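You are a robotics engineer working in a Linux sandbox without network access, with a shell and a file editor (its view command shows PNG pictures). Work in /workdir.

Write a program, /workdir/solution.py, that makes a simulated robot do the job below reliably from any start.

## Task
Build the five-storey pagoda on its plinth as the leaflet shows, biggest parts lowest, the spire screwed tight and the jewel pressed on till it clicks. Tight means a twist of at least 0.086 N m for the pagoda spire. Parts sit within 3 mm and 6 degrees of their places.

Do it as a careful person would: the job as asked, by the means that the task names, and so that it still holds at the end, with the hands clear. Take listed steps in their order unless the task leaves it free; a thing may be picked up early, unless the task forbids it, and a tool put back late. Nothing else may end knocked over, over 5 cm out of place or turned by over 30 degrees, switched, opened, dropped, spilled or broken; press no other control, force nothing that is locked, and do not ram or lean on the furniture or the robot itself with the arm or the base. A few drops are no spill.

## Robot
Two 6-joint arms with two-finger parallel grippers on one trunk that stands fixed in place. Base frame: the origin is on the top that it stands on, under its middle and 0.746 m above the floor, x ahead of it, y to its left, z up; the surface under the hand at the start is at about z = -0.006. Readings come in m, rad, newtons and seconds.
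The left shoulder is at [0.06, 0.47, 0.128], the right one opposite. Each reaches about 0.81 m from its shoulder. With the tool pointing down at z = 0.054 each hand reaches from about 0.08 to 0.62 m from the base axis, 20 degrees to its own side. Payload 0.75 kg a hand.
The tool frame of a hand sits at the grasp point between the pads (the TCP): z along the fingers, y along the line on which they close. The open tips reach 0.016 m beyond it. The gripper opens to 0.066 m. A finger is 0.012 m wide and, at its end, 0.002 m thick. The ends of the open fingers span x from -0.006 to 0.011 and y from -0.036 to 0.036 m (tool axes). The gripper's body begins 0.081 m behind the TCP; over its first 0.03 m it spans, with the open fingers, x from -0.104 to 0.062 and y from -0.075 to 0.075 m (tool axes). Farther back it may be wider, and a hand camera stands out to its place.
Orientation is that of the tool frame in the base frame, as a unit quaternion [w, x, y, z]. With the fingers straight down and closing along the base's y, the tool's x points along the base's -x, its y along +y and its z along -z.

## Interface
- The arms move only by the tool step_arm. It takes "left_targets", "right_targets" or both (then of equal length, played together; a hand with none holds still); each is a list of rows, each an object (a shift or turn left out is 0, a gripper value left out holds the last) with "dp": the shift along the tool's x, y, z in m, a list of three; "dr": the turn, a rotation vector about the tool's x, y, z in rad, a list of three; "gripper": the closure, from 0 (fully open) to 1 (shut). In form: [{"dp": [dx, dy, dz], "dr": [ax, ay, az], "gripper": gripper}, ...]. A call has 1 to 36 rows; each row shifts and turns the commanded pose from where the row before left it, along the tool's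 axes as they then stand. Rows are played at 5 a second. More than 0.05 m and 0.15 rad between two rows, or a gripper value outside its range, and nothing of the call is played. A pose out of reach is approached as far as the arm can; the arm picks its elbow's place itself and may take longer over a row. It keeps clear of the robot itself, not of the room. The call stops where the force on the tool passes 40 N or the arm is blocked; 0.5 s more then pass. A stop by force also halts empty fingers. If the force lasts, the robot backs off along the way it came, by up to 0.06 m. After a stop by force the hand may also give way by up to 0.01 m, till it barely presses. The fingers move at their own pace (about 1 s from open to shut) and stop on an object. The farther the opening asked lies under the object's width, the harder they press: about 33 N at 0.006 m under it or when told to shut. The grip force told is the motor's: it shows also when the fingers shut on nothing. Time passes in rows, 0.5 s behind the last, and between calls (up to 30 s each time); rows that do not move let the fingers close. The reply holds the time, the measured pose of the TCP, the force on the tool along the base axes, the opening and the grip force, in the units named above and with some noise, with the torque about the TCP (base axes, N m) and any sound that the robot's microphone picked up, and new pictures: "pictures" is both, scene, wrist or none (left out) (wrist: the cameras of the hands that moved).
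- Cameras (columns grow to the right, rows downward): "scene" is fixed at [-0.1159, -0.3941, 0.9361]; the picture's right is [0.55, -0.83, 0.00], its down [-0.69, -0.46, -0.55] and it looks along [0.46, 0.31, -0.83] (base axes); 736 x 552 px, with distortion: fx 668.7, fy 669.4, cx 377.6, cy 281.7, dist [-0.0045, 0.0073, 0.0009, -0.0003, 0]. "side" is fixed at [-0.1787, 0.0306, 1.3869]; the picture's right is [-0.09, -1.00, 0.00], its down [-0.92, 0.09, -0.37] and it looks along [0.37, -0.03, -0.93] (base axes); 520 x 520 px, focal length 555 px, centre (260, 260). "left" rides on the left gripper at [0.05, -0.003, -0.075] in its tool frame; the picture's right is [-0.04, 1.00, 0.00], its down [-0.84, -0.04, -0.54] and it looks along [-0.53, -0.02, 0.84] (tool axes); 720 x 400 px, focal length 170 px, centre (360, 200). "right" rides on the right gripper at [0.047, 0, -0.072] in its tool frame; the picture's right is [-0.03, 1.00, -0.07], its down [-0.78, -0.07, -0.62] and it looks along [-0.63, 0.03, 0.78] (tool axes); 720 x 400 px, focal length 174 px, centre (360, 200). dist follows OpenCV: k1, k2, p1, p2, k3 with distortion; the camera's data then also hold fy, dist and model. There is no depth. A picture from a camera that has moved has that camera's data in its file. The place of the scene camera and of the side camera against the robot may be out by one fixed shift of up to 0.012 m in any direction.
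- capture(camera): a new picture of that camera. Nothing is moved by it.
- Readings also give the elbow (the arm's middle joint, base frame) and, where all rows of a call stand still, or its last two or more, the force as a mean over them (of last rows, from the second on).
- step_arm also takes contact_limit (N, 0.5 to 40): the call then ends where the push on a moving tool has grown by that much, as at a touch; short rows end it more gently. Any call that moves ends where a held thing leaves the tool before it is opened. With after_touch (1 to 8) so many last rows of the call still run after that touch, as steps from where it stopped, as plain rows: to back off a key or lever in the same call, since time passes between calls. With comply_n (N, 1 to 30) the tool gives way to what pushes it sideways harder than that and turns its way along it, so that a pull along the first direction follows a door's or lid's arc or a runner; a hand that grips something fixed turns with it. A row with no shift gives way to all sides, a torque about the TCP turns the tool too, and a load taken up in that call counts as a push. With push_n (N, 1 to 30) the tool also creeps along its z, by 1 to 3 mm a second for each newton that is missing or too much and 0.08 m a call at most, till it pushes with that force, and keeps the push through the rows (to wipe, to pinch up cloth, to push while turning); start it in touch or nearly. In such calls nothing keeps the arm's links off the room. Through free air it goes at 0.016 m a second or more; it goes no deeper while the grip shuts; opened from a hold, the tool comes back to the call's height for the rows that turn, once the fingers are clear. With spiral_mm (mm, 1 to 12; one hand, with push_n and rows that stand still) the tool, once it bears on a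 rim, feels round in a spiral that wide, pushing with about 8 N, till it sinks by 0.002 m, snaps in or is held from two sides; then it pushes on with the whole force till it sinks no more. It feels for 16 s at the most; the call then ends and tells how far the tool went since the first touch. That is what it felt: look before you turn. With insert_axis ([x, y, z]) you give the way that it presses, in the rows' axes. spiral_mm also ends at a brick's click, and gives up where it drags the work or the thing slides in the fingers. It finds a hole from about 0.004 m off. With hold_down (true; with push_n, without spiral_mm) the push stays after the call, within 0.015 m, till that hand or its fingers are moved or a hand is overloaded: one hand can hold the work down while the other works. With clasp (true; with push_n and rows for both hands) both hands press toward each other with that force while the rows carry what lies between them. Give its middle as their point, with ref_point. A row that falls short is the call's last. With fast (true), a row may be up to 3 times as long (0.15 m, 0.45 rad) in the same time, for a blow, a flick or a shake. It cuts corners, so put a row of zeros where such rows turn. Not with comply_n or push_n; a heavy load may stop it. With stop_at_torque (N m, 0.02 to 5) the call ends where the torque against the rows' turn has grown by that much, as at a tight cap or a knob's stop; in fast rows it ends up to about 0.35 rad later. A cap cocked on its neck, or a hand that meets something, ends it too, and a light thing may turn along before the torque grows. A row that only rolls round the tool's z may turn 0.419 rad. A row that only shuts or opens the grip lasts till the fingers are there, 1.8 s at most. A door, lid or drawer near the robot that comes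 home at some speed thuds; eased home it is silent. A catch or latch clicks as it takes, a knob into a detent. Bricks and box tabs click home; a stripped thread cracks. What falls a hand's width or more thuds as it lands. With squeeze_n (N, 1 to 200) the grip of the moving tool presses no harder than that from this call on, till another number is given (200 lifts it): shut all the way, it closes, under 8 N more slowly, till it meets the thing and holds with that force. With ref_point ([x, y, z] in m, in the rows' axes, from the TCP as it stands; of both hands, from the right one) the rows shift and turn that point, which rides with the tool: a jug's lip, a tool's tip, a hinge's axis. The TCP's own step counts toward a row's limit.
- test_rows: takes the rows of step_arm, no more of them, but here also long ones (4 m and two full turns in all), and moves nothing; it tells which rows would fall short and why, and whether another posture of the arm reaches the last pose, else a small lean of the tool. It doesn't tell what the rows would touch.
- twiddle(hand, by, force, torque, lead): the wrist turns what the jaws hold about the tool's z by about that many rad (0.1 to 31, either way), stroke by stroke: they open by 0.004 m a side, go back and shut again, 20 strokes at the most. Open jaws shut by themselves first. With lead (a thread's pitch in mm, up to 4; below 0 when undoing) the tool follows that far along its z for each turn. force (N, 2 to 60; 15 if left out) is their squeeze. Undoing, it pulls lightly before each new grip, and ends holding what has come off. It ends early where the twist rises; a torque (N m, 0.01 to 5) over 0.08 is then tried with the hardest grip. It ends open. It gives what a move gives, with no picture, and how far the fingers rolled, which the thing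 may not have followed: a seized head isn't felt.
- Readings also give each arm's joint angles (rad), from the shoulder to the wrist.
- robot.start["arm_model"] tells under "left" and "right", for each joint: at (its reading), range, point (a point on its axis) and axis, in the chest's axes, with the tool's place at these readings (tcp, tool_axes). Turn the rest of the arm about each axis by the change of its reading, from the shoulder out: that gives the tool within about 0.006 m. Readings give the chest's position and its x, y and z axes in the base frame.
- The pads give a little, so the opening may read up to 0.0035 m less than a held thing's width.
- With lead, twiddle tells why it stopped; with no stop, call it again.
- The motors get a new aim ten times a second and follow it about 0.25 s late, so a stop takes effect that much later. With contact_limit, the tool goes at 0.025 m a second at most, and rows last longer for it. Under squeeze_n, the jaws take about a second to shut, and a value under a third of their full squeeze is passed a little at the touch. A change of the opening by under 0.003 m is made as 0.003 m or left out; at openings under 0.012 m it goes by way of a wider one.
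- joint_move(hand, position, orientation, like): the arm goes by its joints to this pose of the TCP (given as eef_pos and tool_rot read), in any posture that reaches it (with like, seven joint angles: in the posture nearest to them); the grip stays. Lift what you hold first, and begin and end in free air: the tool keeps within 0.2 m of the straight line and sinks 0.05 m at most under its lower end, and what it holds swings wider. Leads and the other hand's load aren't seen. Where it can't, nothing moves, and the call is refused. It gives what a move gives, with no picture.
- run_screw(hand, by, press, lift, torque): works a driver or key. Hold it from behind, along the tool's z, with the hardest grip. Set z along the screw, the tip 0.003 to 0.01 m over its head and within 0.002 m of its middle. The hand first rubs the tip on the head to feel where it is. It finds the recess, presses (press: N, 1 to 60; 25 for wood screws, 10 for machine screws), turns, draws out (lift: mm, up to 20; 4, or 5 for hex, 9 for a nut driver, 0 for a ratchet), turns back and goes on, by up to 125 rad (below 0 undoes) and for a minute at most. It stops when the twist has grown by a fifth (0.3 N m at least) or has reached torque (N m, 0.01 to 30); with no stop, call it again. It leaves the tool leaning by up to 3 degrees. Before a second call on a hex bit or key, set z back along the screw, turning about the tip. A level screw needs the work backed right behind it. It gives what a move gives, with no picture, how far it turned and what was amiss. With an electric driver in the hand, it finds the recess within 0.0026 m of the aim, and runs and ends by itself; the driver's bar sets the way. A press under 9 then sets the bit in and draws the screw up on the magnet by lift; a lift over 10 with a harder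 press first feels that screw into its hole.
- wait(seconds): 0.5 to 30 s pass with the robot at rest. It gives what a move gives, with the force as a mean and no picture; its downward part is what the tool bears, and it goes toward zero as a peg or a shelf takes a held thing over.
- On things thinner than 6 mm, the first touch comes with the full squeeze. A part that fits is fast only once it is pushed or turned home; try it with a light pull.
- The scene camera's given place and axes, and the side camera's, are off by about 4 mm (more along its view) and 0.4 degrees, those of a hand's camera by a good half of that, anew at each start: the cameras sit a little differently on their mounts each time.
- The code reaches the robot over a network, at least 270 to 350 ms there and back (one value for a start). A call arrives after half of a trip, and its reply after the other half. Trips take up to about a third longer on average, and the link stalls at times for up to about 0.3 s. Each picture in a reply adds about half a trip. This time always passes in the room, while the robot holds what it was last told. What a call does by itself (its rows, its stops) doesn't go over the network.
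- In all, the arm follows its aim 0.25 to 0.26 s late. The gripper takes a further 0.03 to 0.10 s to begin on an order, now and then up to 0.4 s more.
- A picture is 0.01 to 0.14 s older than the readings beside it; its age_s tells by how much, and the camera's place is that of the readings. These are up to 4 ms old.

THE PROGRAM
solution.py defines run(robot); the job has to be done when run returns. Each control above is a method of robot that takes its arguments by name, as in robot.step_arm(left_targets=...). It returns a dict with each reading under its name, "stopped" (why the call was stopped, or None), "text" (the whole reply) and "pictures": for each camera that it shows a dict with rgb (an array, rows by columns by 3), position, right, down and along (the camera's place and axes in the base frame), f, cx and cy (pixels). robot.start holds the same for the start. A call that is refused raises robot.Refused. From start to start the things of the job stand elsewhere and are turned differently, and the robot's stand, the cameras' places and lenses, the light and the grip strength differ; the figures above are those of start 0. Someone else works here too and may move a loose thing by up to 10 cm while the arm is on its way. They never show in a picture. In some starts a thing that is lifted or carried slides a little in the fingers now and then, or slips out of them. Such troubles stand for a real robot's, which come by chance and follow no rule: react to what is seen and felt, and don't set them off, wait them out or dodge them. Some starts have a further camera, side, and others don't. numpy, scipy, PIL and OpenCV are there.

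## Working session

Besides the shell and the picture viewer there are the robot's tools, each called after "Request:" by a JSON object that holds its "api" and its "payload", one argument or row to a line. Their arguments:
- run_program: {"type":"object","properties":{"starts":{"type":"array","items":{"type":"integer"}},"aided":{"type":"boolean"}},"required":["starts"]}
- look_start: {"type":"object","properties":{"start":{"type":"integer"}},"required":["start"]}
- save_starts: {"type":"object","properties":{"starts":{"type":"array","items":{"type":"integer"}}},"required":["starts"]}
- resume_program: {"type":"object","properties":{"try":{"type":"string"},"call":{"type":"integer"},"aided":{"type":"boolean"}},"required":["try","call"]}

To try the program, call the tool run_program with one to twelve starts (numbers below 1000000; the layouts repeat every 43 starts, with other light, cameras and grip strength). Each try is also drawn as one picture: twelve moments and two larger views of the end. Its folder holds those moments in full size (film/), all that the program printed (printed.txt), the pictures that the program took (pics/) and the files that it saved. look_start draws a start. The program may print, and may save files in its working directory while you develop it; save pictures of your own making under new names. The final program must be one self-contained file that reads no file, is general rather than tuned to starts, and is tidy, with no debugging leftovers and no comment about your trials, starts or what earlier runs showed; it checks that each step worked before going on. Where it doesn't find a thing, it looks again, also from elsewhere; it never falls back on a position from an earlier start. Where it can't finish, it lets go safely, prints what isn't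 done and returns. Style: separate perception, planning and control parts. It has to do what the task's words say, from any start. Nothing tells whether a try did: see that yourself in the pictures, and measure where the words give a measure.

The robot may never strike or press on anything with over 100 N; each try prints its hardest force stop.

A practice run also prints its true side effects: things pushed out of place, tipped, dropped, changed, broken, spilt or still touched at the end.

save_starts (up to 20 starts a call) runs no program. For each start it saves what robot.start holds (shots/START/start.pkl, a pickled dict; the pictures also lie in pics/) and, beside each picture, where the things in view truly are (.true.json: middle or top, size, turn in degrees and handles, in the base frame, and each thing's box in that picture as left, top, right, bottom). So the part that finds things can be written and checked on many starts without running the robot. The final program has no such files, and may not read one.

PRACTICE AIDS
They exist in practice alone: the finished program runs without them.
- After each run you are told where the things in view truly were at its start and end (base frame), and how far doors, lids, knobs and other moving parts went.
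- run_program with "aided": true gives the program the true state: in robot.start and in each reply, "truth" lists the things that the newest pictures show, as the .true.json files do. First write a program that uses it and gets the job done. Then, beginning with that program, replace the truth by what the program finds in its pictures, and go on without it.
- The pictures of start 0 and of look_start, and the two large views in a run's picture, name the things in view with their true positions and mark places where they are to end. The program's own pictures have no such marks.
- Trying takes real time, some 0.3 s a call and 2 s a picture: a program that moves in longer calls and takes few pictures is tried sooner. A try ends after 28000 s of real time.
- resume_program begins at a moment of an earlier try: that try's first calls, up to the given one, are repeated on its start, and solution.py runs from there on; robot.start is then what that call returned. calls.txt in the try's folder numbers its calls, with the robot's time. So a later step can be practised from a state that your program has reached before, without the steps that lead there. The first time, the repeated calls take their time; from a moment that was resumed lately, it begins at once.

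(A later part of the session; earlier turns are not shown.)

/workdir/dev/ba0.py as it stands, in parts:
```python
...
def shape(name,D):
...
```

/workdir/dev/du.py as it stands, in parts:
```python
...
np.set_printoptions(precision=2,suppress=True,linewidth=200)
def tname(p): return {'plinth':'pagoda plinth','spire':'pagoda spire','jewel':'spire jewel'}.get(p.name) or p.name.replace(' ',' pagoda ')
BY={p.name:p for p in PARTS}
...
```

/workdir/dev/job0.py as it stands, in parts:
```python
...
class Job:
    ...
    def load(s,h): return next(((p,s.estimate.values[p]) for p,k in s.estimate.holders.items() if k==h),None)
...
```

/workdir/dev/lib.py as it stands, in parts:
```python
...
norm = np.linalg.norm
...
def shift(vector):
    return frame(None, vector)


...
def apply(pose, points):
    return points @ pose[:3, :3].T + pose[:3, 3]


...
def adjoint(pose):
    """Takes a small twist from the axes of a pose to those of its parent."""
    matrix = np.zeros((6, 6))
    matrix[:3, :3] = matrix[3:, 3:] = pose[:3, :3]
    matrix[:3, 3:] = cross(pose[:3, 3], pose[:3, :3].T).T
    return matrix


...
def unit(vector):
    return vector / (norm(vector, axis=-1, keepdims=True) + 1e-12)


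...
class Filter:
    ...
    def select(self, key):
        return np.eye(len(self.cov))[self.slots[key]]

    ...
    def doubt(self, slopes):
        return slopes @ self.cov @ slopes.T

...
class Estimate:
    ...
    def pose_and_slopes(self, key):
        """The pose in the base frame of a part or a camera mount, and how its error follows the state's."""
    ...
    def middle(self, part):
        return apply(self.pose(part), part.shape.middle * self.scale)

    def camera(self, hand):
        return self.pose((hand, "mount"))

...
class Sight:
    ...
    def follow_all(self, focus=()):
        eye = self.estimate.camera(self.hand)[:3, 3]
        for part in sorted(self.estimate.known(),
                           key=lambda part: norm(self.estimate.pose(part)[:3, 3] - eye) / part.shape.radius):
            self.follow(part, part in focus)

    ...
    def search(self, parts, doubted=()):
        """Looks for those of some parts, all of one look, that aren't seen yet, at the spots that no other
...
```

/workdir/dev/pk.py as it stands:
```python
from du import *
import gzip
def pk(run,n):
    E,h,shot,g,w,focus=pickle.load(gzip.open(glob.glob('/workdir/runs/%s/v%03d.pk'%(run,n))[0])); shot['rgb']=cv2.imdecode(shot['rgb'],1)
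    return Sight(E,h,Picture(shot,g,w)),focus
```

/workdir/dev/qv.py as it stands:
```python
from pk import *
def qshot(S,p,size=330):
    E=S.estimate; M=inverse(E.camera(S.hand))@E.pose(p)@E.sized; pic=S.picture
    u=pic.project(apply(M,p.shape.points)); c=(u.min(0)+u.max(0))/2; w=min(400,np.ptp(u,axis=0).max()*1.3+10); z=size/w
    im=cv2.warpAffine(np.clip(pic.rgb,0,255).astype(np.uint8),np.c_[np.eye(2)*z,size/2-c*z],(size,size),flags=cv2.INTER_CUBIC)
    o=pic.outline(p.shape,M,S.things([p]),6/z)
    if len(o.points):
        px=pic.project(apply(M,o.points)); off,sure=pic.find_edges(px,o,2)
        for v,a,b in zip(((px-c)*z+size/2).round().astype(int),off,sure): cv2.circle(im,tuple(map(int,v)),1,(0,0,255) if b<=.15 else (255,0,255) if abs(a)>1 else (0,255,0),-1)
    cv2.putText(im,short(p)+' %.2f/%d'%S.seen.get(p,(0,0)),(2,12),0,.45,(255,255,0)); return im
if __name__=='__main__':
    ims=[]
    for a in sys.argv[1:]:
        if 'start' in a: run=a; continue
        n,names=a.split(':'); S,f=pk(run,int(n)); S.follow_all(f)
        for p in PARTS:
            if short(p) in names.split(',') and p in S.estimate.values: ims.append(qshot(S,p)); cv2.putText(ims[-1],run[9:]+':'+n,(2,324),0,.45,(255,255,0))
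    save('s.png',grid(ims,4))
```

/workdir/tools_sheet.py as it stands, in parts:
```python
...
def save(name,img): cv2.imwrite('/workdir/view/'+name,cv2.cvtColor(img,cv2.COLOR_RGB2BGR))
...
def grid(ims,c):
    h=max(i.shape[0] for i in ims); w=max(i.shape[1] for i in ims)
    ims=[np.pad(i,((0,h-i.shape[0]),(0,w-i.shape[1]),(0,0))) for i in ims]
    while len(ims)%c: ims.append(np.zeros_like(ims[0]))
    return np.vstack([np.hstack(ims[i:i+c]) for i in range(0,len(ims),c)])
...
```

View /workdir/view/s1.png

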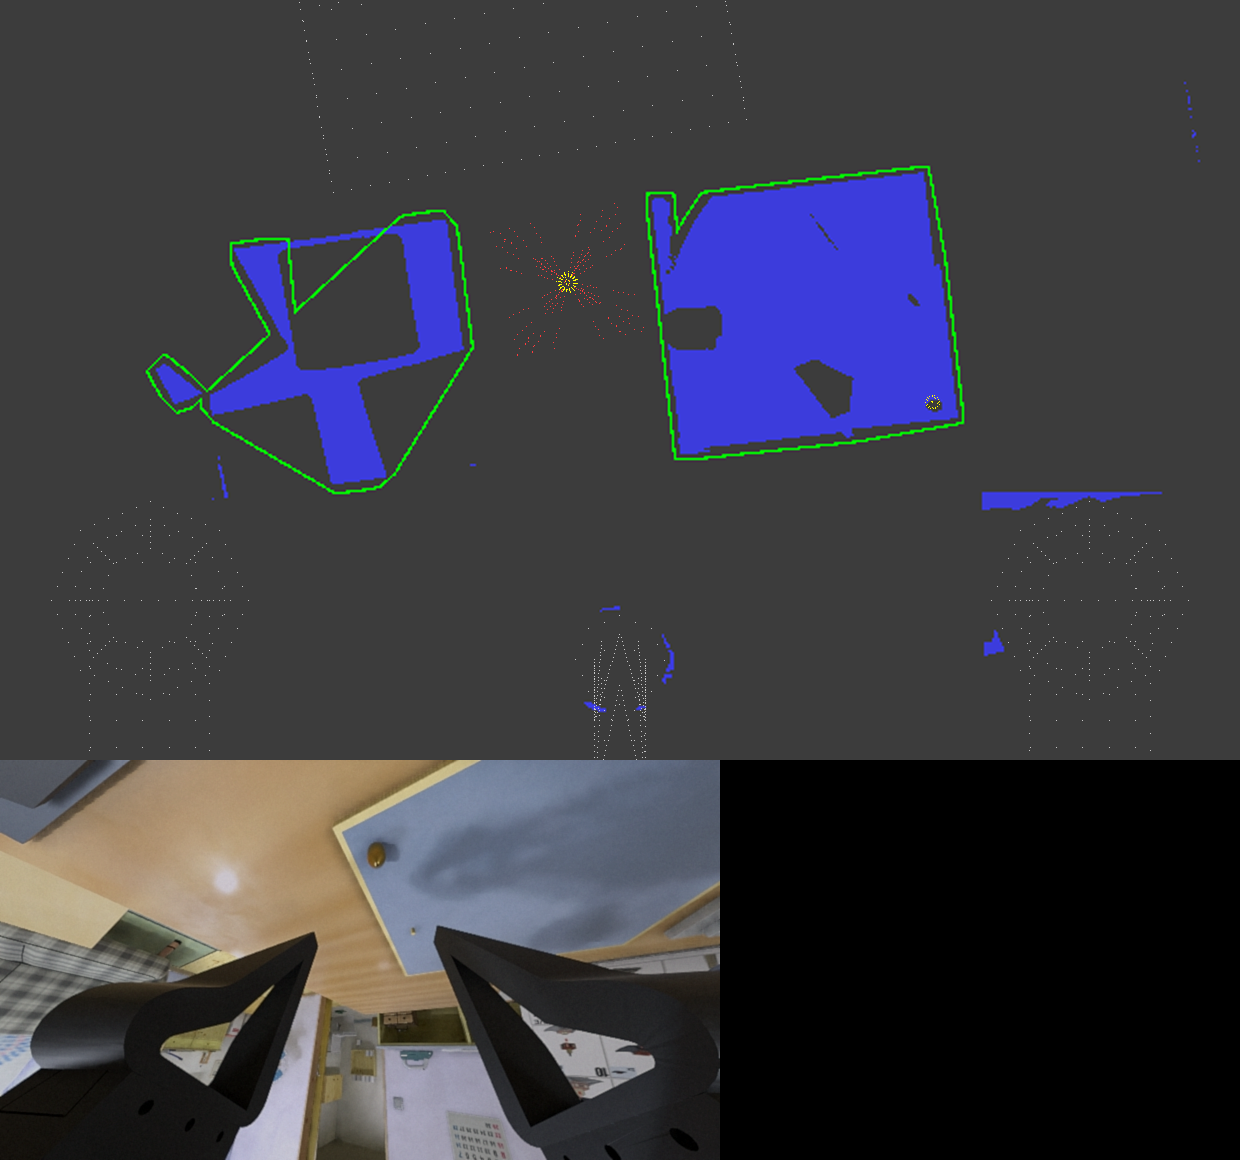

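View /workdir/view/s.png

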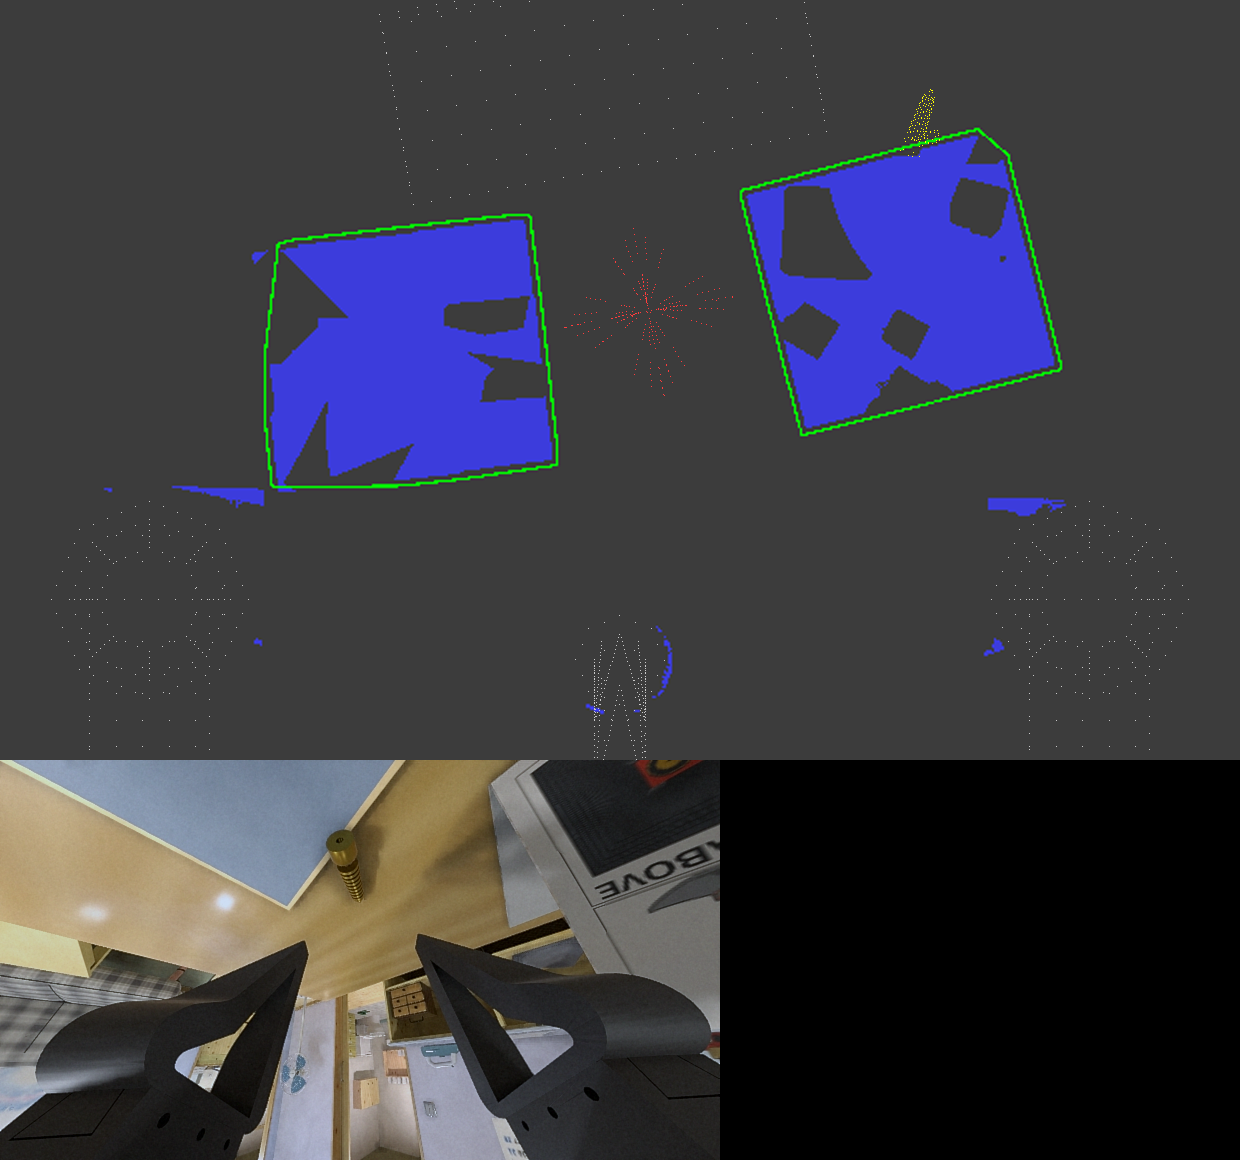

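```bash
cd /workdir; cat src/10_shapes.py | sed -n 75,193p; cat tools_sheet.py
```

```text
def box(*ranges):
    return list(itertools.product(*ranges))


class Part:
    """One piece of the kit. `seat` is the height at which the next piece sits on it, `hold` the
    (width, lowest, highest) of the stretch that the fingers take, `bulk` a plain body for clearances,
    `proud` how far over its place it rests before it is fastened, and `hole` the width of a hole through it."""

    def __init__(self, name, kind, shape, bulk, seat, hold, proud=0, hole=0):
        self.name, self.kind, self.shape = name, kind, shape
        self.bulk = Shape([(corners, ROOM) for corners in bulk])
        self.seat, self.proud, self.hole = seat * MM, proud * MM, hole * MM
        self.hold_width, self.hold_low, self.hold_high = np.array(hold) * MM
        self.width = 2 * shape.points[:, 0].max()
        self.height = shape.points[:, 2].max()
        self.round = kind in ("spire", "jewel")


def make_plinth():
    steps = [square((120, 0), (120, 10)), square((97.4, 10), (97.4, 19))]
    peg = square((27.2, 19), (27.2, 26.1), (23.4, 28.7))
    shape = Shape([(steps[0], STONE), (steps[1], STONE), (peg, WOOD)])
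    return Part("plinth", "plinth", shape, steps + [peg], 19, (27.2, 19, 26))


def make_storey(rank, size):
    width, height, peg_width = 53.5 - 5.57 * rank, 20.1 if rank else 27.8, 24.23 - 3.25 * rank
    top = height + (27.4 if rank < 4 else 17.4)
    body = square((width, 0), (width, height))
    peg = square((peg_width, height), (peg_width, top - 2.6), (peg_width - 3.8, top))
    pieces = [(body, RED), (peg, WOOD)]
    if rank == 4:
        pieces.append((lathe((4.8, top), (4.8, 50.2), sides=8), STEEL))

    def plainness(ends, _):
        return 1 if ends[:, 2].min() > 0 else 0.3  # the walls are broken up by doors and windows

    return Part(f"{size} storey", "storey", Shape(pieces, plainness), [corners for corners, _ in pieces],
                height, (peg_width, height, top - 2.6))


def make_roof(rank, size):
    eave, collar = 59.6 - 4.625 * rank, (51.9, 46.3, 40.8, 35.3, 26.2)[rank]
    hole = 24.57 - 3.24 * rank
    balcony = square((collar, 11.3), (collar, 18.55))
    marks, sides = (-1, -0.75, -0.4, 0.4, 0.75, 1), [turn(Z * side * np.pi / 2) for side in range(4)]
    rim = np.array([(eave - 0.3, (eave - 0.3) * u, min(3.7 * abs(u) ** 3 - 0.3, 2.7)) for u in marks[1:]])
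    pieces = [(balcony, RED), (np.vstack(rim @ sides), RED),
              *((square((hole, low), (hole, low + 0.1)), HOLE) for low in (-0.12, 18.5))]
    for side, span in itertools.product(sides, zip(marks, marks[1:])):
        wedge = [(r, r * u, z) for u in span for r, z in
                 ((eave, 3.7 * abs(u) ** 3), (eave, 2.9 + 3.7 * abs(u) ** 3), (collar / 2, 1), (collar / 2, 10.6))]
        pieces.append((np.array(wedge) @ side, TILE))

    def plainness(ends, material):
        on_rim = np.abs(ends[:, :2]).max(1).min() > 0.99 * eave * MM
        return 0.3 * on_rim if material == TILE else 1  # eaves are easily taken for their shadows

    skirt = square((2 * eave, 0), (2 * eave, 4), (collar, 11))
    return Part(f"{size} roof", "roof", Shape(pieces, plainness), [skirt, balcony], 18.55, (collar, 11.65, 18.55),
                hole=hole)


def make_spire():
    pieces = [lathe((20, 0), (20, 11.3), (12.5, 15.2)), lathe((4.7, 15), (4.7, 67), (3, 68.4), sides=8)]
    for ring in range(9):
        diameter, low = 17.1 - 0.55 * ring, 19.8 + 4.535 * ring
        pieces.append(lathe((diameter, low), (diameter, low + 2.1)))
    pieces.append(lathe((10.9, 59.9), (10.9, 61.7)))
    bulk = lathe((20, 0), (20, 11), (12, 61.7), (4, 68.4), sides=8)
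    return Part("spire", "spire", Shape([(piece, BRASS) for piece in pieces]), [bulk], 61.7, (16.3, 22, 34), 2.5)


def make_jewel():
    levels = (10.5, 0), (12.4, 3), (12.7, 7), (12.4, 11), (9.4, 14), (0.8, 18.3)
    shape = Shape([(lathe(*levels), BRASS)])
    return Part("jewel", "jewel", shape, [lathe(*levels, sides=8)], 18, (12.7, 3, 11), 1.3)


SPIRE_TAPER = 4.4 * DEG  # from its foot to its last ring
SIZES = ("biggest", "big", "medium", "small", "smallest")
PLINTH, SPIRE, JEWEL = make_plinth(), make_spire(), make_jewel()
STOREYS = [make_storey(*entry) for entry in enumerate(SIZES)]
ROOFS = [make_roof(*entry) for entry in enumerate(SIZES)]
PARTS = [PLINTH, *itertools.chain(*zip(STOREYS, ROOFS)), SPIRE, JEWEL]  # in the leaflet's order


BLADE_TIP = box((-0.95, 8.86), (0, 1.66), (16.5,))
BLADE_WAIST = box((-17.8,), (4.7, 17.2), (-30,)) + box((18.1,), (4.7, 22.45), (-30,))


@functools.lru_cache(maxsize=32)
def blade_ends(gap):
    """Points on the last two centimetres of both fingers, in the axes of the tool."""
    tip, waist = (np.linspace(corners[:2], corners[2:], 4) for corners in (BLADE_TIP, BLADE_WAIST))
    points = np.linspace(tip, waist, 12)[:6].reshape(-1, 3) * MM + Y * gap / 2
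    return np.vstack([points, points * [1, -1, 1]])


@functools.lru_cache(maxsize=32)
def make_fingers(gap):
    """Both fingers in the axes of the tool: the pointed blades and, roughly, the brackets behind them."""
    blade = BLADE_TIP + BLADE_WAIST
    root = BLADE_WAIST + box((-25,), (6.7, 24), (-50,)) + box((21,), (6, 29), (-44,))
    bracket = box((-25, 23), (6, 40), (-85, -43)) + box((27,), (6, 40), (-62, -49))
    return Shape([((corners + Y * gap / MM / 2) * [1, side, 1], material) for side in (-1, 1)
                  for corners, material in ((blade, FINGER), (root, ROBOT), (bracket, ROBOT))],
                 lambda ends, material: ends[:, 2].max() > 0)


BOARD_HEIGHT = 7.6 * MM
LEAFLET = Shape([(box((0, 193), (-210, 210), (0,)) + box((186, 193), (-210, 210), (265,)), PAPER)])
MAST = Shape([(lathe((85, 0), (85, 70), sides=8), ROBOT),
              (lathe((50, 70), sides=8) + box((-140, -60), (-25, 25), (500,)), ROBOT)])
FOOT_PLATE = np.array(box((-100, 100), (-42, 42), (-20, 6)) + box((-42, 42), (-100, 100), (-20, 6)))
ARM_FOOT = Shape([(lathe((190, -6), (190, 5), sides=8), ROBOT), (box((-200, 0), (-60, 60), (0, 60)), ROBOT),
                  (lathe((155, 0), (155, 70), (100, 150), sides=8), ROBOT)])
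import pickle,sys,numpy as np,cv2,json
def load(i): return pickle.load(open(f'/workdir/shots/{i}/start.pkl','rb'))
def save(name,img): cv2.imwrite('/workdir/view/'+name,cv2.cvtColor(img,cv2.COLOR_RGB2BGR))
import glob
def truth(i):
    d={}
    for f in glob.glob(f'/workdir/shots/{i}/pics/*.true.json'):
        for t in json.load(open(f))['things']: d[t['name']]=t
    return d
def rd(f): return cv2.cvtColor(cv2.imread(f),cv2.COLOR_BGR2RGB)
def grid(ims,c):
    h=max(i.shape[0] for i in ims); w=max(i.shape[1] for i in ims)
    ims=[np.pad(i,((0,h-i.shape[0]),(0,w-i.shape[1]),(0,0))) for i in ims]
    while len(ims)%c: ims.append(np.zeros_like(ims[0]))
    return np.vstack([np.hstack(ims[i:i+c]) for i in range(0,len(ims),c)])
def zoom(im,z): return cv2.resize(im,None,fx=z,fy=z,interpolation=cv2.INTER_CUBIC)
def crop(im,x0,y0,x1,y1,z,step=10,gam=1):
    c=zoom(im[y0:y1,x0:x1],z)
    if gam!=1: c=(255*(c/255.)**gam).astype(np.uint8)
    for x in range(-(-x0//step)*step,x1,step):
        X=int((x-x0+0.5)*z); cv2.putText(c,str(x),(X-12,12),0,0.35,(255,255,0),1)
        for y in range(-(-y0//step)*step,y1,step): cv2.circle(c,(X,int((y-y0+0.5)*z)),1,(0,255,0),-1)
    for y in range(-(-y0//step)*step,y1,step): cv2.putText(c,str(y),(0,int((y-y0+0.5)*z)+4),0,0.35,(255,255,0),1)
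    return c
```

```bash
cd /workdir; cat > dev/t_sz.py <<'EOF'
from du import *
import json
rows=[]
for d in sorted(glob.glob('/workdir/shots/*')):
    T={}
    for f in glob.glob(d+'/pics/*.true.json')+glob.glob(d+'/*.true.json'):
        j=json.load(open(f)); 
        for t in (j if isinstance(j,list) else j.get('things',j.get('truth',[]))): T[t['name']]=t
    if {'spire jewel','pagoda spire','pagoda plinth'}<=set(T):
        J,Sp,P=T['spire jewel'],T['pagoda spire'],T['pagoda plinth']
        rows.append([int(d.split('/')[-1]),P['size'][0]/.12,*np.array(sorted(J['size']))*1000,max(Sp['size'])*1000,J['tilt'],1000*norm(np.subtract(J['centre'],Sp['centre']))])
rows=np.array(rows); print(len(rows)); r=rows[rows[:,0]<43]; print(r[np.argsort(r[:,1])])
EOF
python3 dev/t_sz.py; grep -h "search je\[" runs/05[67]_*/say.txt runs/04[678]_*/say.txt | wc -l; for r in runs/05[67]_* runs/048_*; do echo -n "${r:5} "; grep "search je\[" $r/say.txt | awk '$1>100' | head -2 | sed 's/search//; s/| not//' | tr '\n' ' '; grep "look.*| ro4\[" $r/say.txt | tail -1 | sed 's/.*| //'; done
```

```text
150
[[ 21.     1.    13.    13.    18.    68.    90.   248.97]
 [ 18.     1.    13.    13.    18.    68.    90.   182.61]
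 [ 33.     1.    13.    13.    18.    68.    90.   285.21]
 [ 38.     1.    13.    13.    18.    68.    90.   354.98]
 [ 27.     1.01  13.    13.    18.    68.    90.   202.16]
 [ 28.     1.01  13.    13.    18.    69.    90.    96.26]
 [ 24.     1.01  13.    13.    18.    68.    90.   138.73]
 [  0.     1.01  13.    13.    18.    68.     0.   203.93]
 [ 36.     1.01  13.    13.    18.    68.    90.   122.17]
 [  1.     1.01  13.    13.    18.    69.    90.   136.11]
 [ 39.     1.01  13.    13.    18.    68.    90.   196.02]
 [ 14.     1.02  13.    13.    18.    69.    90.   260.48]
 [ 19.     1.02  13.    13.    18.    69.    90.   264.2 ]
 [ 41.     1.02  13.    13.    18.    69.    90.   327.66]
 [ 37.     1.02  13.    13.    18.    69.    90.   245.33]
 [ 32.     1.02  13.    13.    18.    69.    90.   187.14]
 [  8.     1.02  13.    13.    18.    69.    90.   101.12]
 [  6.     1.03  13.    13.    18.    69.     0.    64.39]
 [  9.     1.03  13.    13.    18.    69.    90.    94.41]
 [  7.     1.03  13.    13.    18.    70.    90.   195.34]
 [  3.     1.03  13.    13.    18.    69.    90.   223.07]
 [ 26.     1.03  13.    13.    18.    69.    90.   255.56]
 [ 17.     1.03  13.    13.    18.    70.    90.   274.26]
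 [  2.     1.03  13.    13.    18.    70.    90.    74.24]
 [  4.     1.03  13.    13.    19.    70.    90.   158.06]
 [ 34.     1.03  13.    13.    19.    70.    90.   165.23]
 [ 22.     1.03  13.    13.    19.    70.    90.   158.81]
 [ 23.     1.04  14.    14.    19.    71.    90.    53.64]
 [ 15.     1.04  13.    13.    19.    71.    90.    75.74]
 [ 35.     1.04  13.    13.    19.    71.    90.   249.21]
 [  5.     1.04  13.    13.    19.    71.    90.   323.06]
 [ 13.     1.05  14.    14.    19.    71.    90.   212.25]
 [ 16.     1.05  14.    14.    19.    71.    90.   221.27]
 [ 42.     1.05  14.    14.    19.    71.    90.   250.18]
 [ 31.     1.05  14.    14.    19.    71.    90.   142.59]
 [ 25.     1.06  14.    14.    19.    72.    90.    67.19]
 [ 12.     1.06  14.    14.    19.    72.     0.   172.05]
 [ 20.     1.06  14.    14.    19.    72.    90.    84.2 ]
 [ 29.     1.06  14.    14.    19.    72.    90.    68.41]
 [ 11.     1.07  14.    14.    19.    72.    90.    73.93]
 [ 40.     1.07  14.    14.    19.    72.    90.   163.12]
 [ 30.     1.07  14.    14.    19.    73.     0.   296.25]
 [ 10.     1.08  14.    14.    19.    73.    90.   253.25]]
206
056_start412 ro4[-1.2  0.8 -0.9] 0/0
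056_start413 549  je[ 4.7 -2.1 -0. ] 92/90  551  je[ 4.8 -1.6 -1.7] 90/90  ro4[ 8.  -2.7 -1.4] 0/0
056_start414 563  je[9.8 3.9 3.2] 84/90  565  je[9.7 5.5 0.6] 91/90  ro4[1.8 5.9 1.2] 0/0
056_start415 528  je[-7.2 -5.8 -5.1] 89/90  530  je[-6.9 -5.3 -6.2] 90/90  ro4[-4.8 -5.7 -4. ] 0/0
056_start416 520  je[-1.5  1.9  9.3] 89/90  522  je[-1.7  1.9  8.7] 86/90  ro4[ 3.6 -0.3  1.9] 0/0
056_start417 639  je[ 1.4 -1.2  0.5] 1/0  641  je[ 1.6 -0.3 -0.8] 2/0  ro4[-2.3  1.3  2.7] 0/0
056_start418 713  je[ 1.1 -4.   1.6] 86/90  715  je[ 0.9 -3.5  0.2] 90/90  ro4[ 1.5 -4.2  2.6] 0/0
056_start419 525  je[ 2.7 -3.   5.9] 97/90  527  je[ 2.5 -1.8  4.3] 92/90  ro4[ 0.8 -0.2  4.4] 0/0
056_start420 511  je[-6.7 -2.7  0.9] 93/90  513  je[-6.8 -2.3  0.8] 94/90  ro4[-4.9 -3.9  0.3] 0/0
056_start421 485  je[-5.9  1.1 -4.5] 91/90  487  je[-5.2 -0.8 -1.4] 88/90  ro4[-3.4 -2.5 -0.4] 0/0
056_start422 523  je[-0.2  4.7 -2.7] 101/90  525  je[ 0.6  0.2 -3.4] 80/90  ro4[-0.9  0.7 -0.2] 0/0
056_start423 ro4[133.5 372.6 166.7] 0/122 UNSEEN
057_start417 570  je[ 6.5  0.  -5.4] 1/0  572  je[  5.8   2.3 -10.9] 3/0  ro4[-2.   0.8  1.5] 0/0
057_start423 512  je[-3.7 -2.5  0.2] 87/90  515  je[-3.  -2.3  1.5] 88/90  ro4[-3.  -1.7 -0.1] 0/0
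057_start424 536  je[0.8 4.4 1.6] 92/90  538  je[1.6 4.9 2.8] 91/90  ro4[0.2 6.9 0.9] 0/0
057_start425 556  je[0.4 4.8 4.9] 88/90  558  je[-0.1  7.2  1.1] 89/90  ro4[-3.2  9.4  1.7] 0/0
057_start426 560  je[6.9 4.4 2. ] 96/90  562  je[6.9 4.9 1.9] 95/90  ro4[ 8.7  7.  -1.5] 0/0
057_start427 547  je[-4.7 -1.8 -4.1] 82/90  550  je[-4.8 -1.3 -4.5] 86/90  ro4[-3.3 -1.2 -4. ] 0/0
057_start428 ro4[-2.8 -7.1 -0.9] 0/0
057_start429 545  je[-2.9 -1.9  2.7] 95/90  547  je[-3.  -2.   2.3] 90/90  ro4[-3.4 -1.2  1.6] 0/0
057_start430 507  je[-1.5 -1.4 -2. ] 4/0  510  je[-1.2 -1.1 -2.2] 3/0  ro4[-0.2 -2.2 -0.2] 0/0
057_start431 524  je[8.  0.3 2.3] 93/90  527  je[ 7.7  1.9 -0.5] 89/90  ro4[1.1 1.  1.2] 0/0
057_start432 508  je[-5.  -0.5  0.3] 98/90  510  je[-5.3  0.2 -0.2] 93/90  ro4[-7.4 -0.6  1.7] 0/0
057_start433 498  je[-0.5  1.4 -3.9] 96/90  501  je[-0.2  0.6 -2.9] 88/90  ro4[-2.5  1.3 -3. ] 0/0
048_start400 703  je[10.4 -1.4 -1.8] 87/90  705  je[10.7 -0.3 -3.9] 89/90  ro4[ 7.  -1.  -1.3] 0/0
048_start401 048_start402 479  je[-5.5 -4.4  0.6] 90/90  481  je[-4.5 -3.  -1.9] 89/90  ro4[-4.  -4.1  0.3] 0/0
048_start403 477  je[1.9 1.1 5.1] 88/90  479  je[3.1 2.9 0.8] 86/90  ro4[4.6 2.1 0.1] 0/0
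048_start404 618  je[-2.7 -4.2  5. ] 97/90  621  je[-3.1 -2.7  2.4] 93/90  ro4[ 0.2 -3.7  3.7] 1/0
048_start405 568  je[ 0.9  0.4 -0.9] 94/90  571  je[ 0.3  1.6 -2.9] 91/90  ro4[-0.4  0.4 -0.9] 0/0
048_start406 566  je[ 2.1 -0.4  6.7] 90/90  568  je[ 1.4 -0.1  5. ] 88/90  ro4[0.4 1.3 4.2] 0/0
048_start407 501  je[-2.9  1.4 -4.3] 84/90  503  je[-2.7  0.1 -2.1] 87/90  ro4[-1.8  0.3 -3.7] 0/0
048_start408 640  je[-3.4 -2.2 -2.2] 89/90  642  je[-3.6 -1.5 -3.9] 87/90  ro4[-3.3 -0.9 -3.1] 0/0
048_start409 593  je[ 2.3 -0.5  1.6] 92/90  595  je[ 2.1  0.3 -0.1] 95/90  ro4[ 1.   0.6 -0.1] 0/0
048_start410 595  je[-4.3 -3.6 -0.6] 81/90  597  je[-4.7 -2.4 -1.5] 85/90  ro4[-4.9 -1.8  0. ] 0/0
048_start411 548  je[-0.1 -5.5  3.4] 90/90  551  je[-1.8 -2.5 -2.1] 91/90  ro4[-4.5 -0.7 -0.6] 0/0 UNSEEN
```

```bash
cd /workdir/dev; cat > t_j.py <<'EOF'
from qv import *
import json
ims=[]
for run,ns in (('057_start417',(570,572,625,627)),('056_start417',(639,641)),('057_start430',(507,510))):
  for n in ns:
    S,f=pk(run,n); S.follow_all(f); S.search([JEWEL]); E=S.estimate
    pose,slopes=E.pose_and_slopes(JEWEL)
    rise = pose[2, :3] @ (adjoint(shift(-JEWEL.shape.middle)) @ slopes)[:3] - E.filter.select(PLINTH)[2]
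    v=E.middle(JEWEL)-E.camera(S.hand)[:3,3]
    print(run,n,'dist %.3f'%norm(v),unit(v),'sd %.1f'%(np.sqrt(E.filter.doubt(rise))*1000),'gap %.1f'%((E.table+BOARD_HEIGHT-apply(pose@E.sized,JEWEL.shape.points)[:,2].min())*1000),'table %.1f'%(E.table*1000),E.scale)
    ims.append(qshot(S,JEWEL))
save('s.png',grid(ims,4))
EOF
python3 t_j.py; cat ../src/20_vision.py | sed -n 60,184p
```

```text
057_start417 570 dist 0.146 [ 0.04  0.52 -0.85] sd 5.3 gap 9.1 table -2.7 1.0604091933627384
057_start417 572 dist 0.154 [ 0.5  -0.08 -0.86] sd 2.0 gap 14.9 table -2.5 1.060489153561031
057_start417 625 dist 0.148 [-0.22  0.46 -0.86] sd 5.4 gap 9.3 table -2.6 1.0601345319951496
057_start417 627 dist 0.152 [ 0.49  0.16 -0.85] sd 1.7 gap 12.5 table -2.4 1.060135399897519
056_start417 639 dist 0.142 [ 0.01  0.55 -0.84] sd 5.0 gap 3.4 table -2.5 1.0606342842594254
056_start417 641 dist 0.150 [ 0.53 -0.09 -0.84] sd 1.2 gap 4.8 table -2.5 1.060630925373203
057_start430 507 dist 0.145 [-0.19  0.51 -0.84] sd 5.2 gap 4.4 table -4.7 0.9972273165462074
057_start430 510 dist 0.148 [ 0.34 -0.4  -0.85] sd 1.1 gap 4.5 table -4.7 0.9972235129740841

    def project(self, points):
        return self.centre + self.focal * points[..., :2] / np.maximum(points[..., 2:], 1e-3)

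    def rays(self, pixels):
        pixels = np.atleast_2d(pixels)
        return np.c_[(pixels - self.centre) / self.focal, np.ones(len(pixels))]

    def contains(self, pixels, margin=0):
        return ((pixels > margin) & (pixels < self.size - 1 - margin)).all(-1)

    def colours(self, pixels):
        pixels = pixels.astype(np.float32)
        return cv2.remap(self.rgb, pixels[..., 0], pixels[..., 1], cv2.INTER_LINEAR,
                         borderMode=cv2.BORDER_REPLICATE)

    def cast(self, things, pixels):
        """Depth and material that each pixel would show of the (shape, pose) things."""
        rays = self.rays(pixels)
        ways = unit(rays)
        depth, material = np.full(len(rays), np.inf), np.full(len(rays), ROOM)
        for shape, pose in things:
            middle = apply(pose, shape.middle)
            near = np.flatnonzero(middle @ middle - (ways @ middle) ** 2 < (1.15 * shape.radius) ** 2)
            if len(near):
                back = np.linalg.inv(pose)
                found, made_of = shape.hit(back[:3, 3], rays[near] @ back[:3, :3].T)
                closer = found < depth[near]
                depth[near[closer]], material[near[closer]] = found[closer], made_of[closer]
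        return depth, material

    def exposure(self, shape, pose, others):
        """The share of a shape that is in the picture and not hidden by the others."""
        points = apply(pose, skin(shape))
        pixels = self.project(points)
        return np.mean(self.contains(pixels) & (self.cast(others, pixels)[0] > points[:, 2]))

    def outline(self, shape, pose, others, spacing=2.0):
        """Points on the visible borders between the shape's materials and whatever lies behind them."""
        facing = shape.planes[:, :3] @ np.linalg.inv(pose)[:3, 3] + shape.planes[:, 3] > 0
        edges = apply(pose, shape.edges)
        chosen = np.flatnonzero((facing[shape.faces[:, 0]] != facing[shape.faces[:, 1]])
                                & (edges[:, :2, 2].min(1) > 0.008))
        first, last, inner = np.moveaxis(edges[chosen], 1, 0)
        run = self.project(last) - self.project(first)
        normals = unit(run[:, ::-1] * [1, -1])
        inward = self.project(0.99 * first + 0.01 * inner) - self.project(first)
        normals *= -np.sign((normals * inward).sum(1))[:, None]
        lengths = np.minimum(norm(run, axis=1), 40 * spacing)
        marks = np.arange(spacing / 2, lengths.sum(), spacing)
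        edge = np.searchsorted(np.cumsum(lengths), marks)
        share = ((np.cumsum(lengths)[edge] - marks) / lengths[edge])[:, None]
        points = shape.edges[chosen[edge], 0] * share + shape.edges[chosen[edge], 1] * (1 - share)
        placed = apply(pose, points)
        shown = self.contains(self.project(placed), 3)
        points, placed, edge = points[shown], placed[shown], edge[shown]
        normals, inside = normals[edge], shape.faces[chosen[edge], 2]
        probes = self.project(placed) + np.array([-0.1, 0.1, -1.8, 1.8])[:, None, None] * normals
        depth, seen = (found.reshape(4, -1) for found in self.cast([(shape, pose), *others], probes.reshape(-1, 2)))
        clear = ((seen[0] == inside) & (seen[2] == inside) & (seen[1] != inside) & (seen[3] == seen[1])
                 & (seen[1] != ROBOT) & (depth[1] > placed[:, 2] - 0.002) & (depth[0] > placed[:, 2] - 0.006))
        plainness = shape.plainness[chosen[edge]] * np.where(np.isin(inside, (WOOD, STEEL)) & (seen[1] == ROOM), 0.4, 1)
        return Outline(points[clear], normals[clear], inside[clear], seen[1, clear], plainness[clear])

    def find_edges(self, pixels, outline, reach):
        """For each outline point: how far along its normal the real edge lies, and how sure that is."""
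        steps = np.arange(-np.ceil(reach) - 3, np.ceil(reach) + 3.1, 0.5)
        along = outline.normals[:, None]
        colours = self.colours(pixels[:, None] + steps[:, None] * along)
        behind = colours[:, -3:].mean(1, keepdims=True)
        ground_warmth = np.clip(warmth_of(behind) * (1 - likeness(behind, 0)[..., RED]), 0.05, self.table_warmth)
        suits, rows = likeness(colours, ground_warmth), np.arange(len(pixels))
        inside, outside = suits[rows, :, outline.inside], suits[rows, :, outline.outside]
        k, roots = np.arange(6, len(steps) - 6), np.sqrt(colours)
        score = (np.sqrt(norm(roots[:, k + 2] - roots[:, k - 2], axis=2))
                 * (inside[:, k - 3] + inside[:, k - 5]) / 2
                 * (1 - 0.4 * (inside[:, k + 3] + inside[:, k + 5])) * (0.1 + 0.9 * outside[:, k + 4]))
        best = (score * np.exp(-0.6 * (steps[k] / reach) ** 2)).argmax(1)
        offsets, window = steps[k[best]], np.arange(-2.5, 2.6, 0.5)
        for _ in range(2):
            colours = self.colours(pixels[:, None] + (offsets[:, None] + window)[..., None] * along)
            before = colours[:, :3].mean(1)
            change = colours[:, -3:].mean(1) - before
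            contrast = norm(change, axis=1) + 1e-6
            passed = np.einsum("nkc,nc->nk", colours[:, 2:-2] - before[:, None], change) / contrast[:, None] ** 2
            offsets = offsets + np.clip((0.5 - passed.clip(-0.2, 1.2).mean(1)) * 3.5, -1.5, 1.5)
        return offsets, np.clip(score[rows, best] / 0.6, 0, 1) ** 2 * np.clip((contrast - 6) / 20, 0, 1)

    def murk(self, pixels, outline):
        """How far each outline point is black on black, as where brass mirrors the robot that stands behind it."""
        sides = self.colours(pixels[:, None] + np.array([[-1], [1.5]]) * outline.normals[:, None])
        return (outline.inside == BRASS) * likeness(sides, 0)[..., ROBOT].min(1)

    def fit(self, shape, start, doubt, others=(), scale=1.0, rounds=9):
        """Moves a shape from the pose `start`, whose covariance is `doubt`, onto its edges in the picture.
        The edges' evidence on a twist from the fitted pose comes back as a Gaussian in information form."""
        sized, stiffness = np.diag([scale, scale, scale, 1]), np.linalg.inv(doubt)
        pose, reach, result = start, None, None
        spacing = np.clip(shape.radius * self.focal / norm(apply(start, shape.middle)) / 14, 0.7, 3)
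        for _ in range(rounds):
            outline = self.outline(shape, pose @ sized, others, spacing)
            if len(outline.points) < 12:
                return None
            placed = apply(pose, outline.points * scale)
            lever = np.c_[outline.normals, -(outline.normals * placed[:, :2]).sum(1) / placed[:, 2]]
            lever = (lever * self.focal / placed[:, 2:]) @ pose[:3, :3]
            slopes = np.c_[lever, cross(outline.points * scale, lever)]
            if reach is None:
                reach = np.clip(2.5 * np.sqrt(((slopes @ doubt) * slopes).sum(1).mean()), 2, 12)
            offsets, sure = self.find_edges(self.project(placed), outline, reach)
            plainness = outline.plainness * (1 - 0.8 * self.murk(self.project(placed), outline))
            weights = plainness * sure / (1 + (offsets / (0.3 * reach)) ** 2) * spacing / (0.5 * reach) ** 2
            slopes = np.c_[slopes, np.ones(len(slopes))]  # blur widens or narrows an outline as a whole
            full, pull = slopes.T @ (slopes * weights[:, None]), slopes.T @ (weights * offsets)
            blur = full[:6, 6] / (full[6, 6] + 1 / 0.15 ** 2)
            information = full[:6, :6] - np.outer(blur, full[6, :6])
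            pull = pull[:6] - blur * pull[6]
            step = np.linalg.solve(information + stiffness, pull + stiffness @ untwist(inverse(pose) @ start))
            pose, moved = pose @ twist(step), slopes[:, :6] @ step
            quality = np.average((np.abs(offsets - moved) < 1) & (sure > 0.15), weights=plainness)
            result = Fit(pose, information, pull - information @ step, quality, len(sure) * spacing)
            if reach <= 2 and np.abs(moved).mean() < 0.15:
                break
            reach = max(2, min(reach, max(0.6 * reach, 3 * np.abs(moved).mean())))
        return result
```

View /workdir/view/s.png

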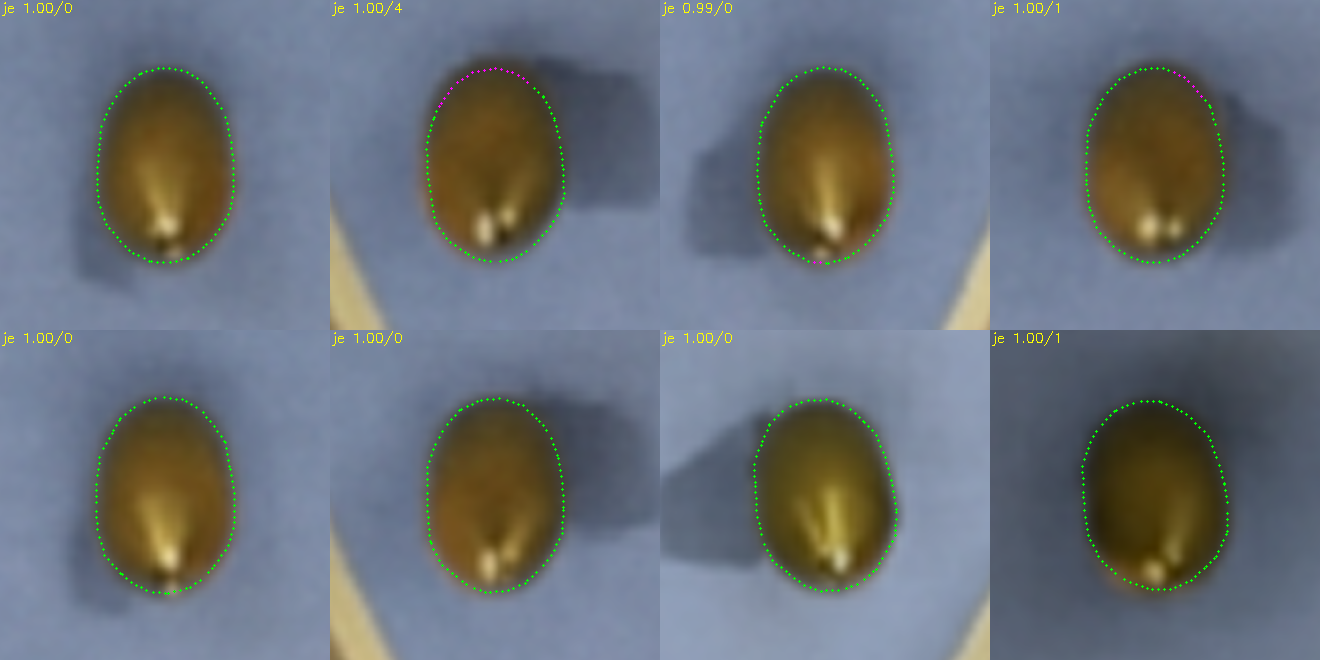

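```bash
cd /workdir/dev; cat > t_k.py <<'EOF'
from pk import *
np.set_printoptions(precision=1)
for run in sys.argv[2:]:
    last=None; h=sys.argv[1]; print(run)
    for f in sorted(glob.glob('/workdir/runs/%s/v*.pk'%run),key=lambda f:int(f.split('/v')[-1][:-3])):
        E=pickle.load(gzip.open(f))[0]; n=int(f.split('/v')[-1][:-3])
        v=np.r_[E.values[h,'offset'],E.values[h,'base']]*1000
        sd=np.sqrt(np.diag(E.filter.doubt(E.filter.select((h,'offset')))))*1000
        if n>34 and (last is None or np.abs(v-last).max()>2.5): print(n,v[:6],v[6:11],'sd',sd); last=v
EOF
python3 t_k.py right 056_start417 057_start417; grep -E "look.*/([3-9][0-9]|[0-9]{3,})( |$).*\||PRINT" ../runs/057_start417/say.txt | cut -c1-170 | head -30
```

```text
056_start417
36 [ -0.8  -5.7  -7.3  32.3 -15.  -48.2] [ 0.6  1.1 -1.5  1.7 -3.7] sd [5.7 4.7 4.3 1.8 4.2 3.1]
42 [ -0.5  -5.4  -4.   29.4 -16.9 -48.8] [-0.2  1.9  0.2  3.4 -1.9] sd [5.7 4.5 3.5 1.4 3.2 2.9]
47 [ -0.5  -4.6  -0.9  28.5 -20.7 -49.3] [-0.6  2.   1.5  4.1 -1.3] sd [5.6 4.5 3.2 1.3 2.8 2.9]
118 [ -0.8  -5.7   1.8  29.4 -22.4 -48.9] [-1.1  1.9  3.3  3.5  0.4] sd [5.5 3.9 2.4 1.1 2.  2.6]
253 [ -1.9  -6.    5.9  31.8 -24.2 -51.1] [-0.8  1.9  3.8  3.7 -0.3] sd [5.5 3.4 2.  0.9 1.7 2.4]
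268 [ -2.3 -10.5   8.5  32.6 -24.6 -53.4] [-0.3  1.4  3.2  1.8  0.4] sd [5.5 3.3 1.8 0.8 1.5 2.4]
282 [ -3.1 -11.8  11.2  35.1 -25.7 -54.8] [ 0.2  1.1  3.2  1.8 -0.3] sd [5.5 3.2 1.6 0.7 1.2 2.3]
327 [ -3.3 -14.4  11.9  35.2 -26.  -55.6] [0.  0.7 3.  0.6 1. ] sd [5.4 3.1 1.6 0.7 1.2 2.3]
496 [ -3.9 -15.6  12.7  36.3 -28.7 -54.8] [-0.3 -0.3  2.7 -2.   0.9] sd [5.2 2.8 1.4 0.5 1.  2.1]
650 [ -4.5 -12.6  11.6  36.3 -28.8 -54.1] [-0.5 -1.   3.5 -3.4  1.2] sd [5.  2.7 1.3 0.5 1.  2.1]
057_start417
36 [ -1.3  -7.   -4.8  32.7 -17.3 -46.8] [ 0.6  1.4 -2.4  1.5 -4.7] sd [5.7 4.7 4.3 1.8 4.2 3.1]
51 [ -0.4  -6.2  -0.5  29.8 -22.3 -47.1] [-0.2  1.7 -0.4  2.6 -2.3] sd [5.6 4.5 3.3 1.4 3.1 3. ]
102 [ -0.1  -7.5   2.3  29.6 -22.7 -47.6] [-0.6  2.   1.6  3.  -0. ] sd [5.5 4.  2.6 1.2 2.2 2.7]
135 [ -0.2 -10.    4.5  30.1 -24.2 -48.1] [-0.6  1.9  1.3  1.6  0.6] sd [5.5 3.7 2.2 1.1 1.9 2.6]
235 [ -1.2 -11.8   8.   32.1 -25.6 -50.1] [-0.3  1.7  1.5  1.   1. ] sd [5.4 3.5 2.  0.9 1.7 2.5]
250 [ -1.8 -14.6   9.8  32.6 -25.6 -52.4] [ 0.   1.4  1.4 -0.1  1.4] sd [5.4 3.3 1.8 0.8 1.5 2.4]
263 [ -2.4 -18.5  12.4  35.2 -26.2 -54. ] [ 0.5  0.8  0.7 -1.7  1.9] sd [5.4 3.2 1.7 0.7 1.3 2.4]
304 [ -2.6 -21.3  13.   35.4 -26.2 -54.8] [ 0.5  0.5  0.3 -2.9  3.2] sd [5.4 3.1 1.6 0.7 1.2 2.3]
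445 [ -3.  -16.4  15.7  36.7 -28.4 -54.2] [ 0.  -0.3 -2.9 -3.4  4.2] sd [7.2 4.9 4.8 4.9 5.1 5.4]
560 [ -6.6 -18.1   9.2  41.2 -35.1 -60.1] [ 0.8 -2.1 -5.9 -1.1  0.8] sd [6.  4.5 3.9 3.  2.7 3.6]
568 [ -7.2 -17.1   9.   44.5 -36.  -58.7] [ 1.1 -2.3 -5.1 -1.8 -0.3] sd [6.  4.4 3.8 2.2 2.5 3.4]
610 [ -6.7 -15.5   5.2  41.5 -34.5 -58.6] [ 0.4 -3.1 -5.2 -2.5  1. ] sd [5.9 4.3 3.4 1.7 2.4 3.3]
620 [ -7.1 -17.1   7.5  38.8 -34.6 -60.8] [-0.  -2.9 -5.  -3.3  0.9] sd [5.9 3.9 3.2 1.3 2.3 3.2]
622 [ -6.7 -18.9  10.8  40.3 -35.4 -57.9] [ 0.8 -2.3 -4.7 -4.4 -0.3] sd [5.8 3.9 3.1 1.2 2.2 2.8]
625 [ -7.9 -21.9  14.1  39.8 -37.5 -59. ] [ 0.5 -1.8 -4.5 -4.3  0.4] sd [5.8 3.7 2.9 1.2 2.1 2.7]
672 [ -8.  -24.9  16.5  39.4 -36.9 -59. ] [ 0.7 -1.4 -4.6 -4.5  0.8] sd [5.7 3.5 2.8 1.1 1.9 2.6]
771 [ -7.6 -27.6  17.2  39.4 -35.8 -58.1] [ 0.9 -1.5 -5.  -6.1  1.1] sd [5.5 3.4 2.5 1.  1.7 2.5]
820 [ -8.1 -28.8  16.1  38.2 -35.4 -58.1] [ 0.3 -2.1 -5.8 -9.3  1. ] sd [5.4 3.2 2.3 0.8 1.7 2.5]
982 [ -7.8 -31.7  17.9  38.  -35.9 -58.8] [  0.3  -2.5  -5.6 -10.6   2.2] sd [5.2 3.  2.  0.7 1.4 2.4]
39 look r st0:9/68 pl:7/2 ro4:8/19 st2:8/16 | st0[ 4.3 -0.4  0.8] 0/0
233 look r ro4:8/26 st3:9/50 st4:8/7 | st3[-3.6  3.6  1.7] 1/0
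235 PRINT Trying to put the small storey on: the small storey is not where it was.
385 PRINT Trying to put the smallest roof on: the smallest roof wasn't seen to sit on the tower.
407 PRINT Trying to put the spire on: the tower is not where it was.
442 look r ro4:9/109 sp:9/4 | sp[1.8 4.  0.7] 1/1 ro4[-0.4  3.1  2. ] 0/0
615 PRINT Trying to put the jewel on: the fingers didn't get down to the jewel.
662 PRINT Trying to put the jewel on: the fingers didn't get down to the jewel.
717 PRINT Trying to put the jewel on: the fingers didn't get down to the jewel.
764 PRINT Trying to put the jewel on: the fingers didn't get down to the jewel.
814 PRINT Trying to put the jewel on: the fingers didn't get down to the jewel.
860 PRINT Trying to put the jewel on: the fingers didn't get down to the jewel.
902 PRINT Trying to put the jewel on: the fingers didn't get down to the jewel.
949 PRINT Trying to put the jewel on: the fingers didn't get down to the jewel.
984 PRINT Trying to put the jewel on: the jewel is not where it was.
987 PRINT Not done: put the jewel on; press the jewel till it clicks; inspect the pagoda.
```

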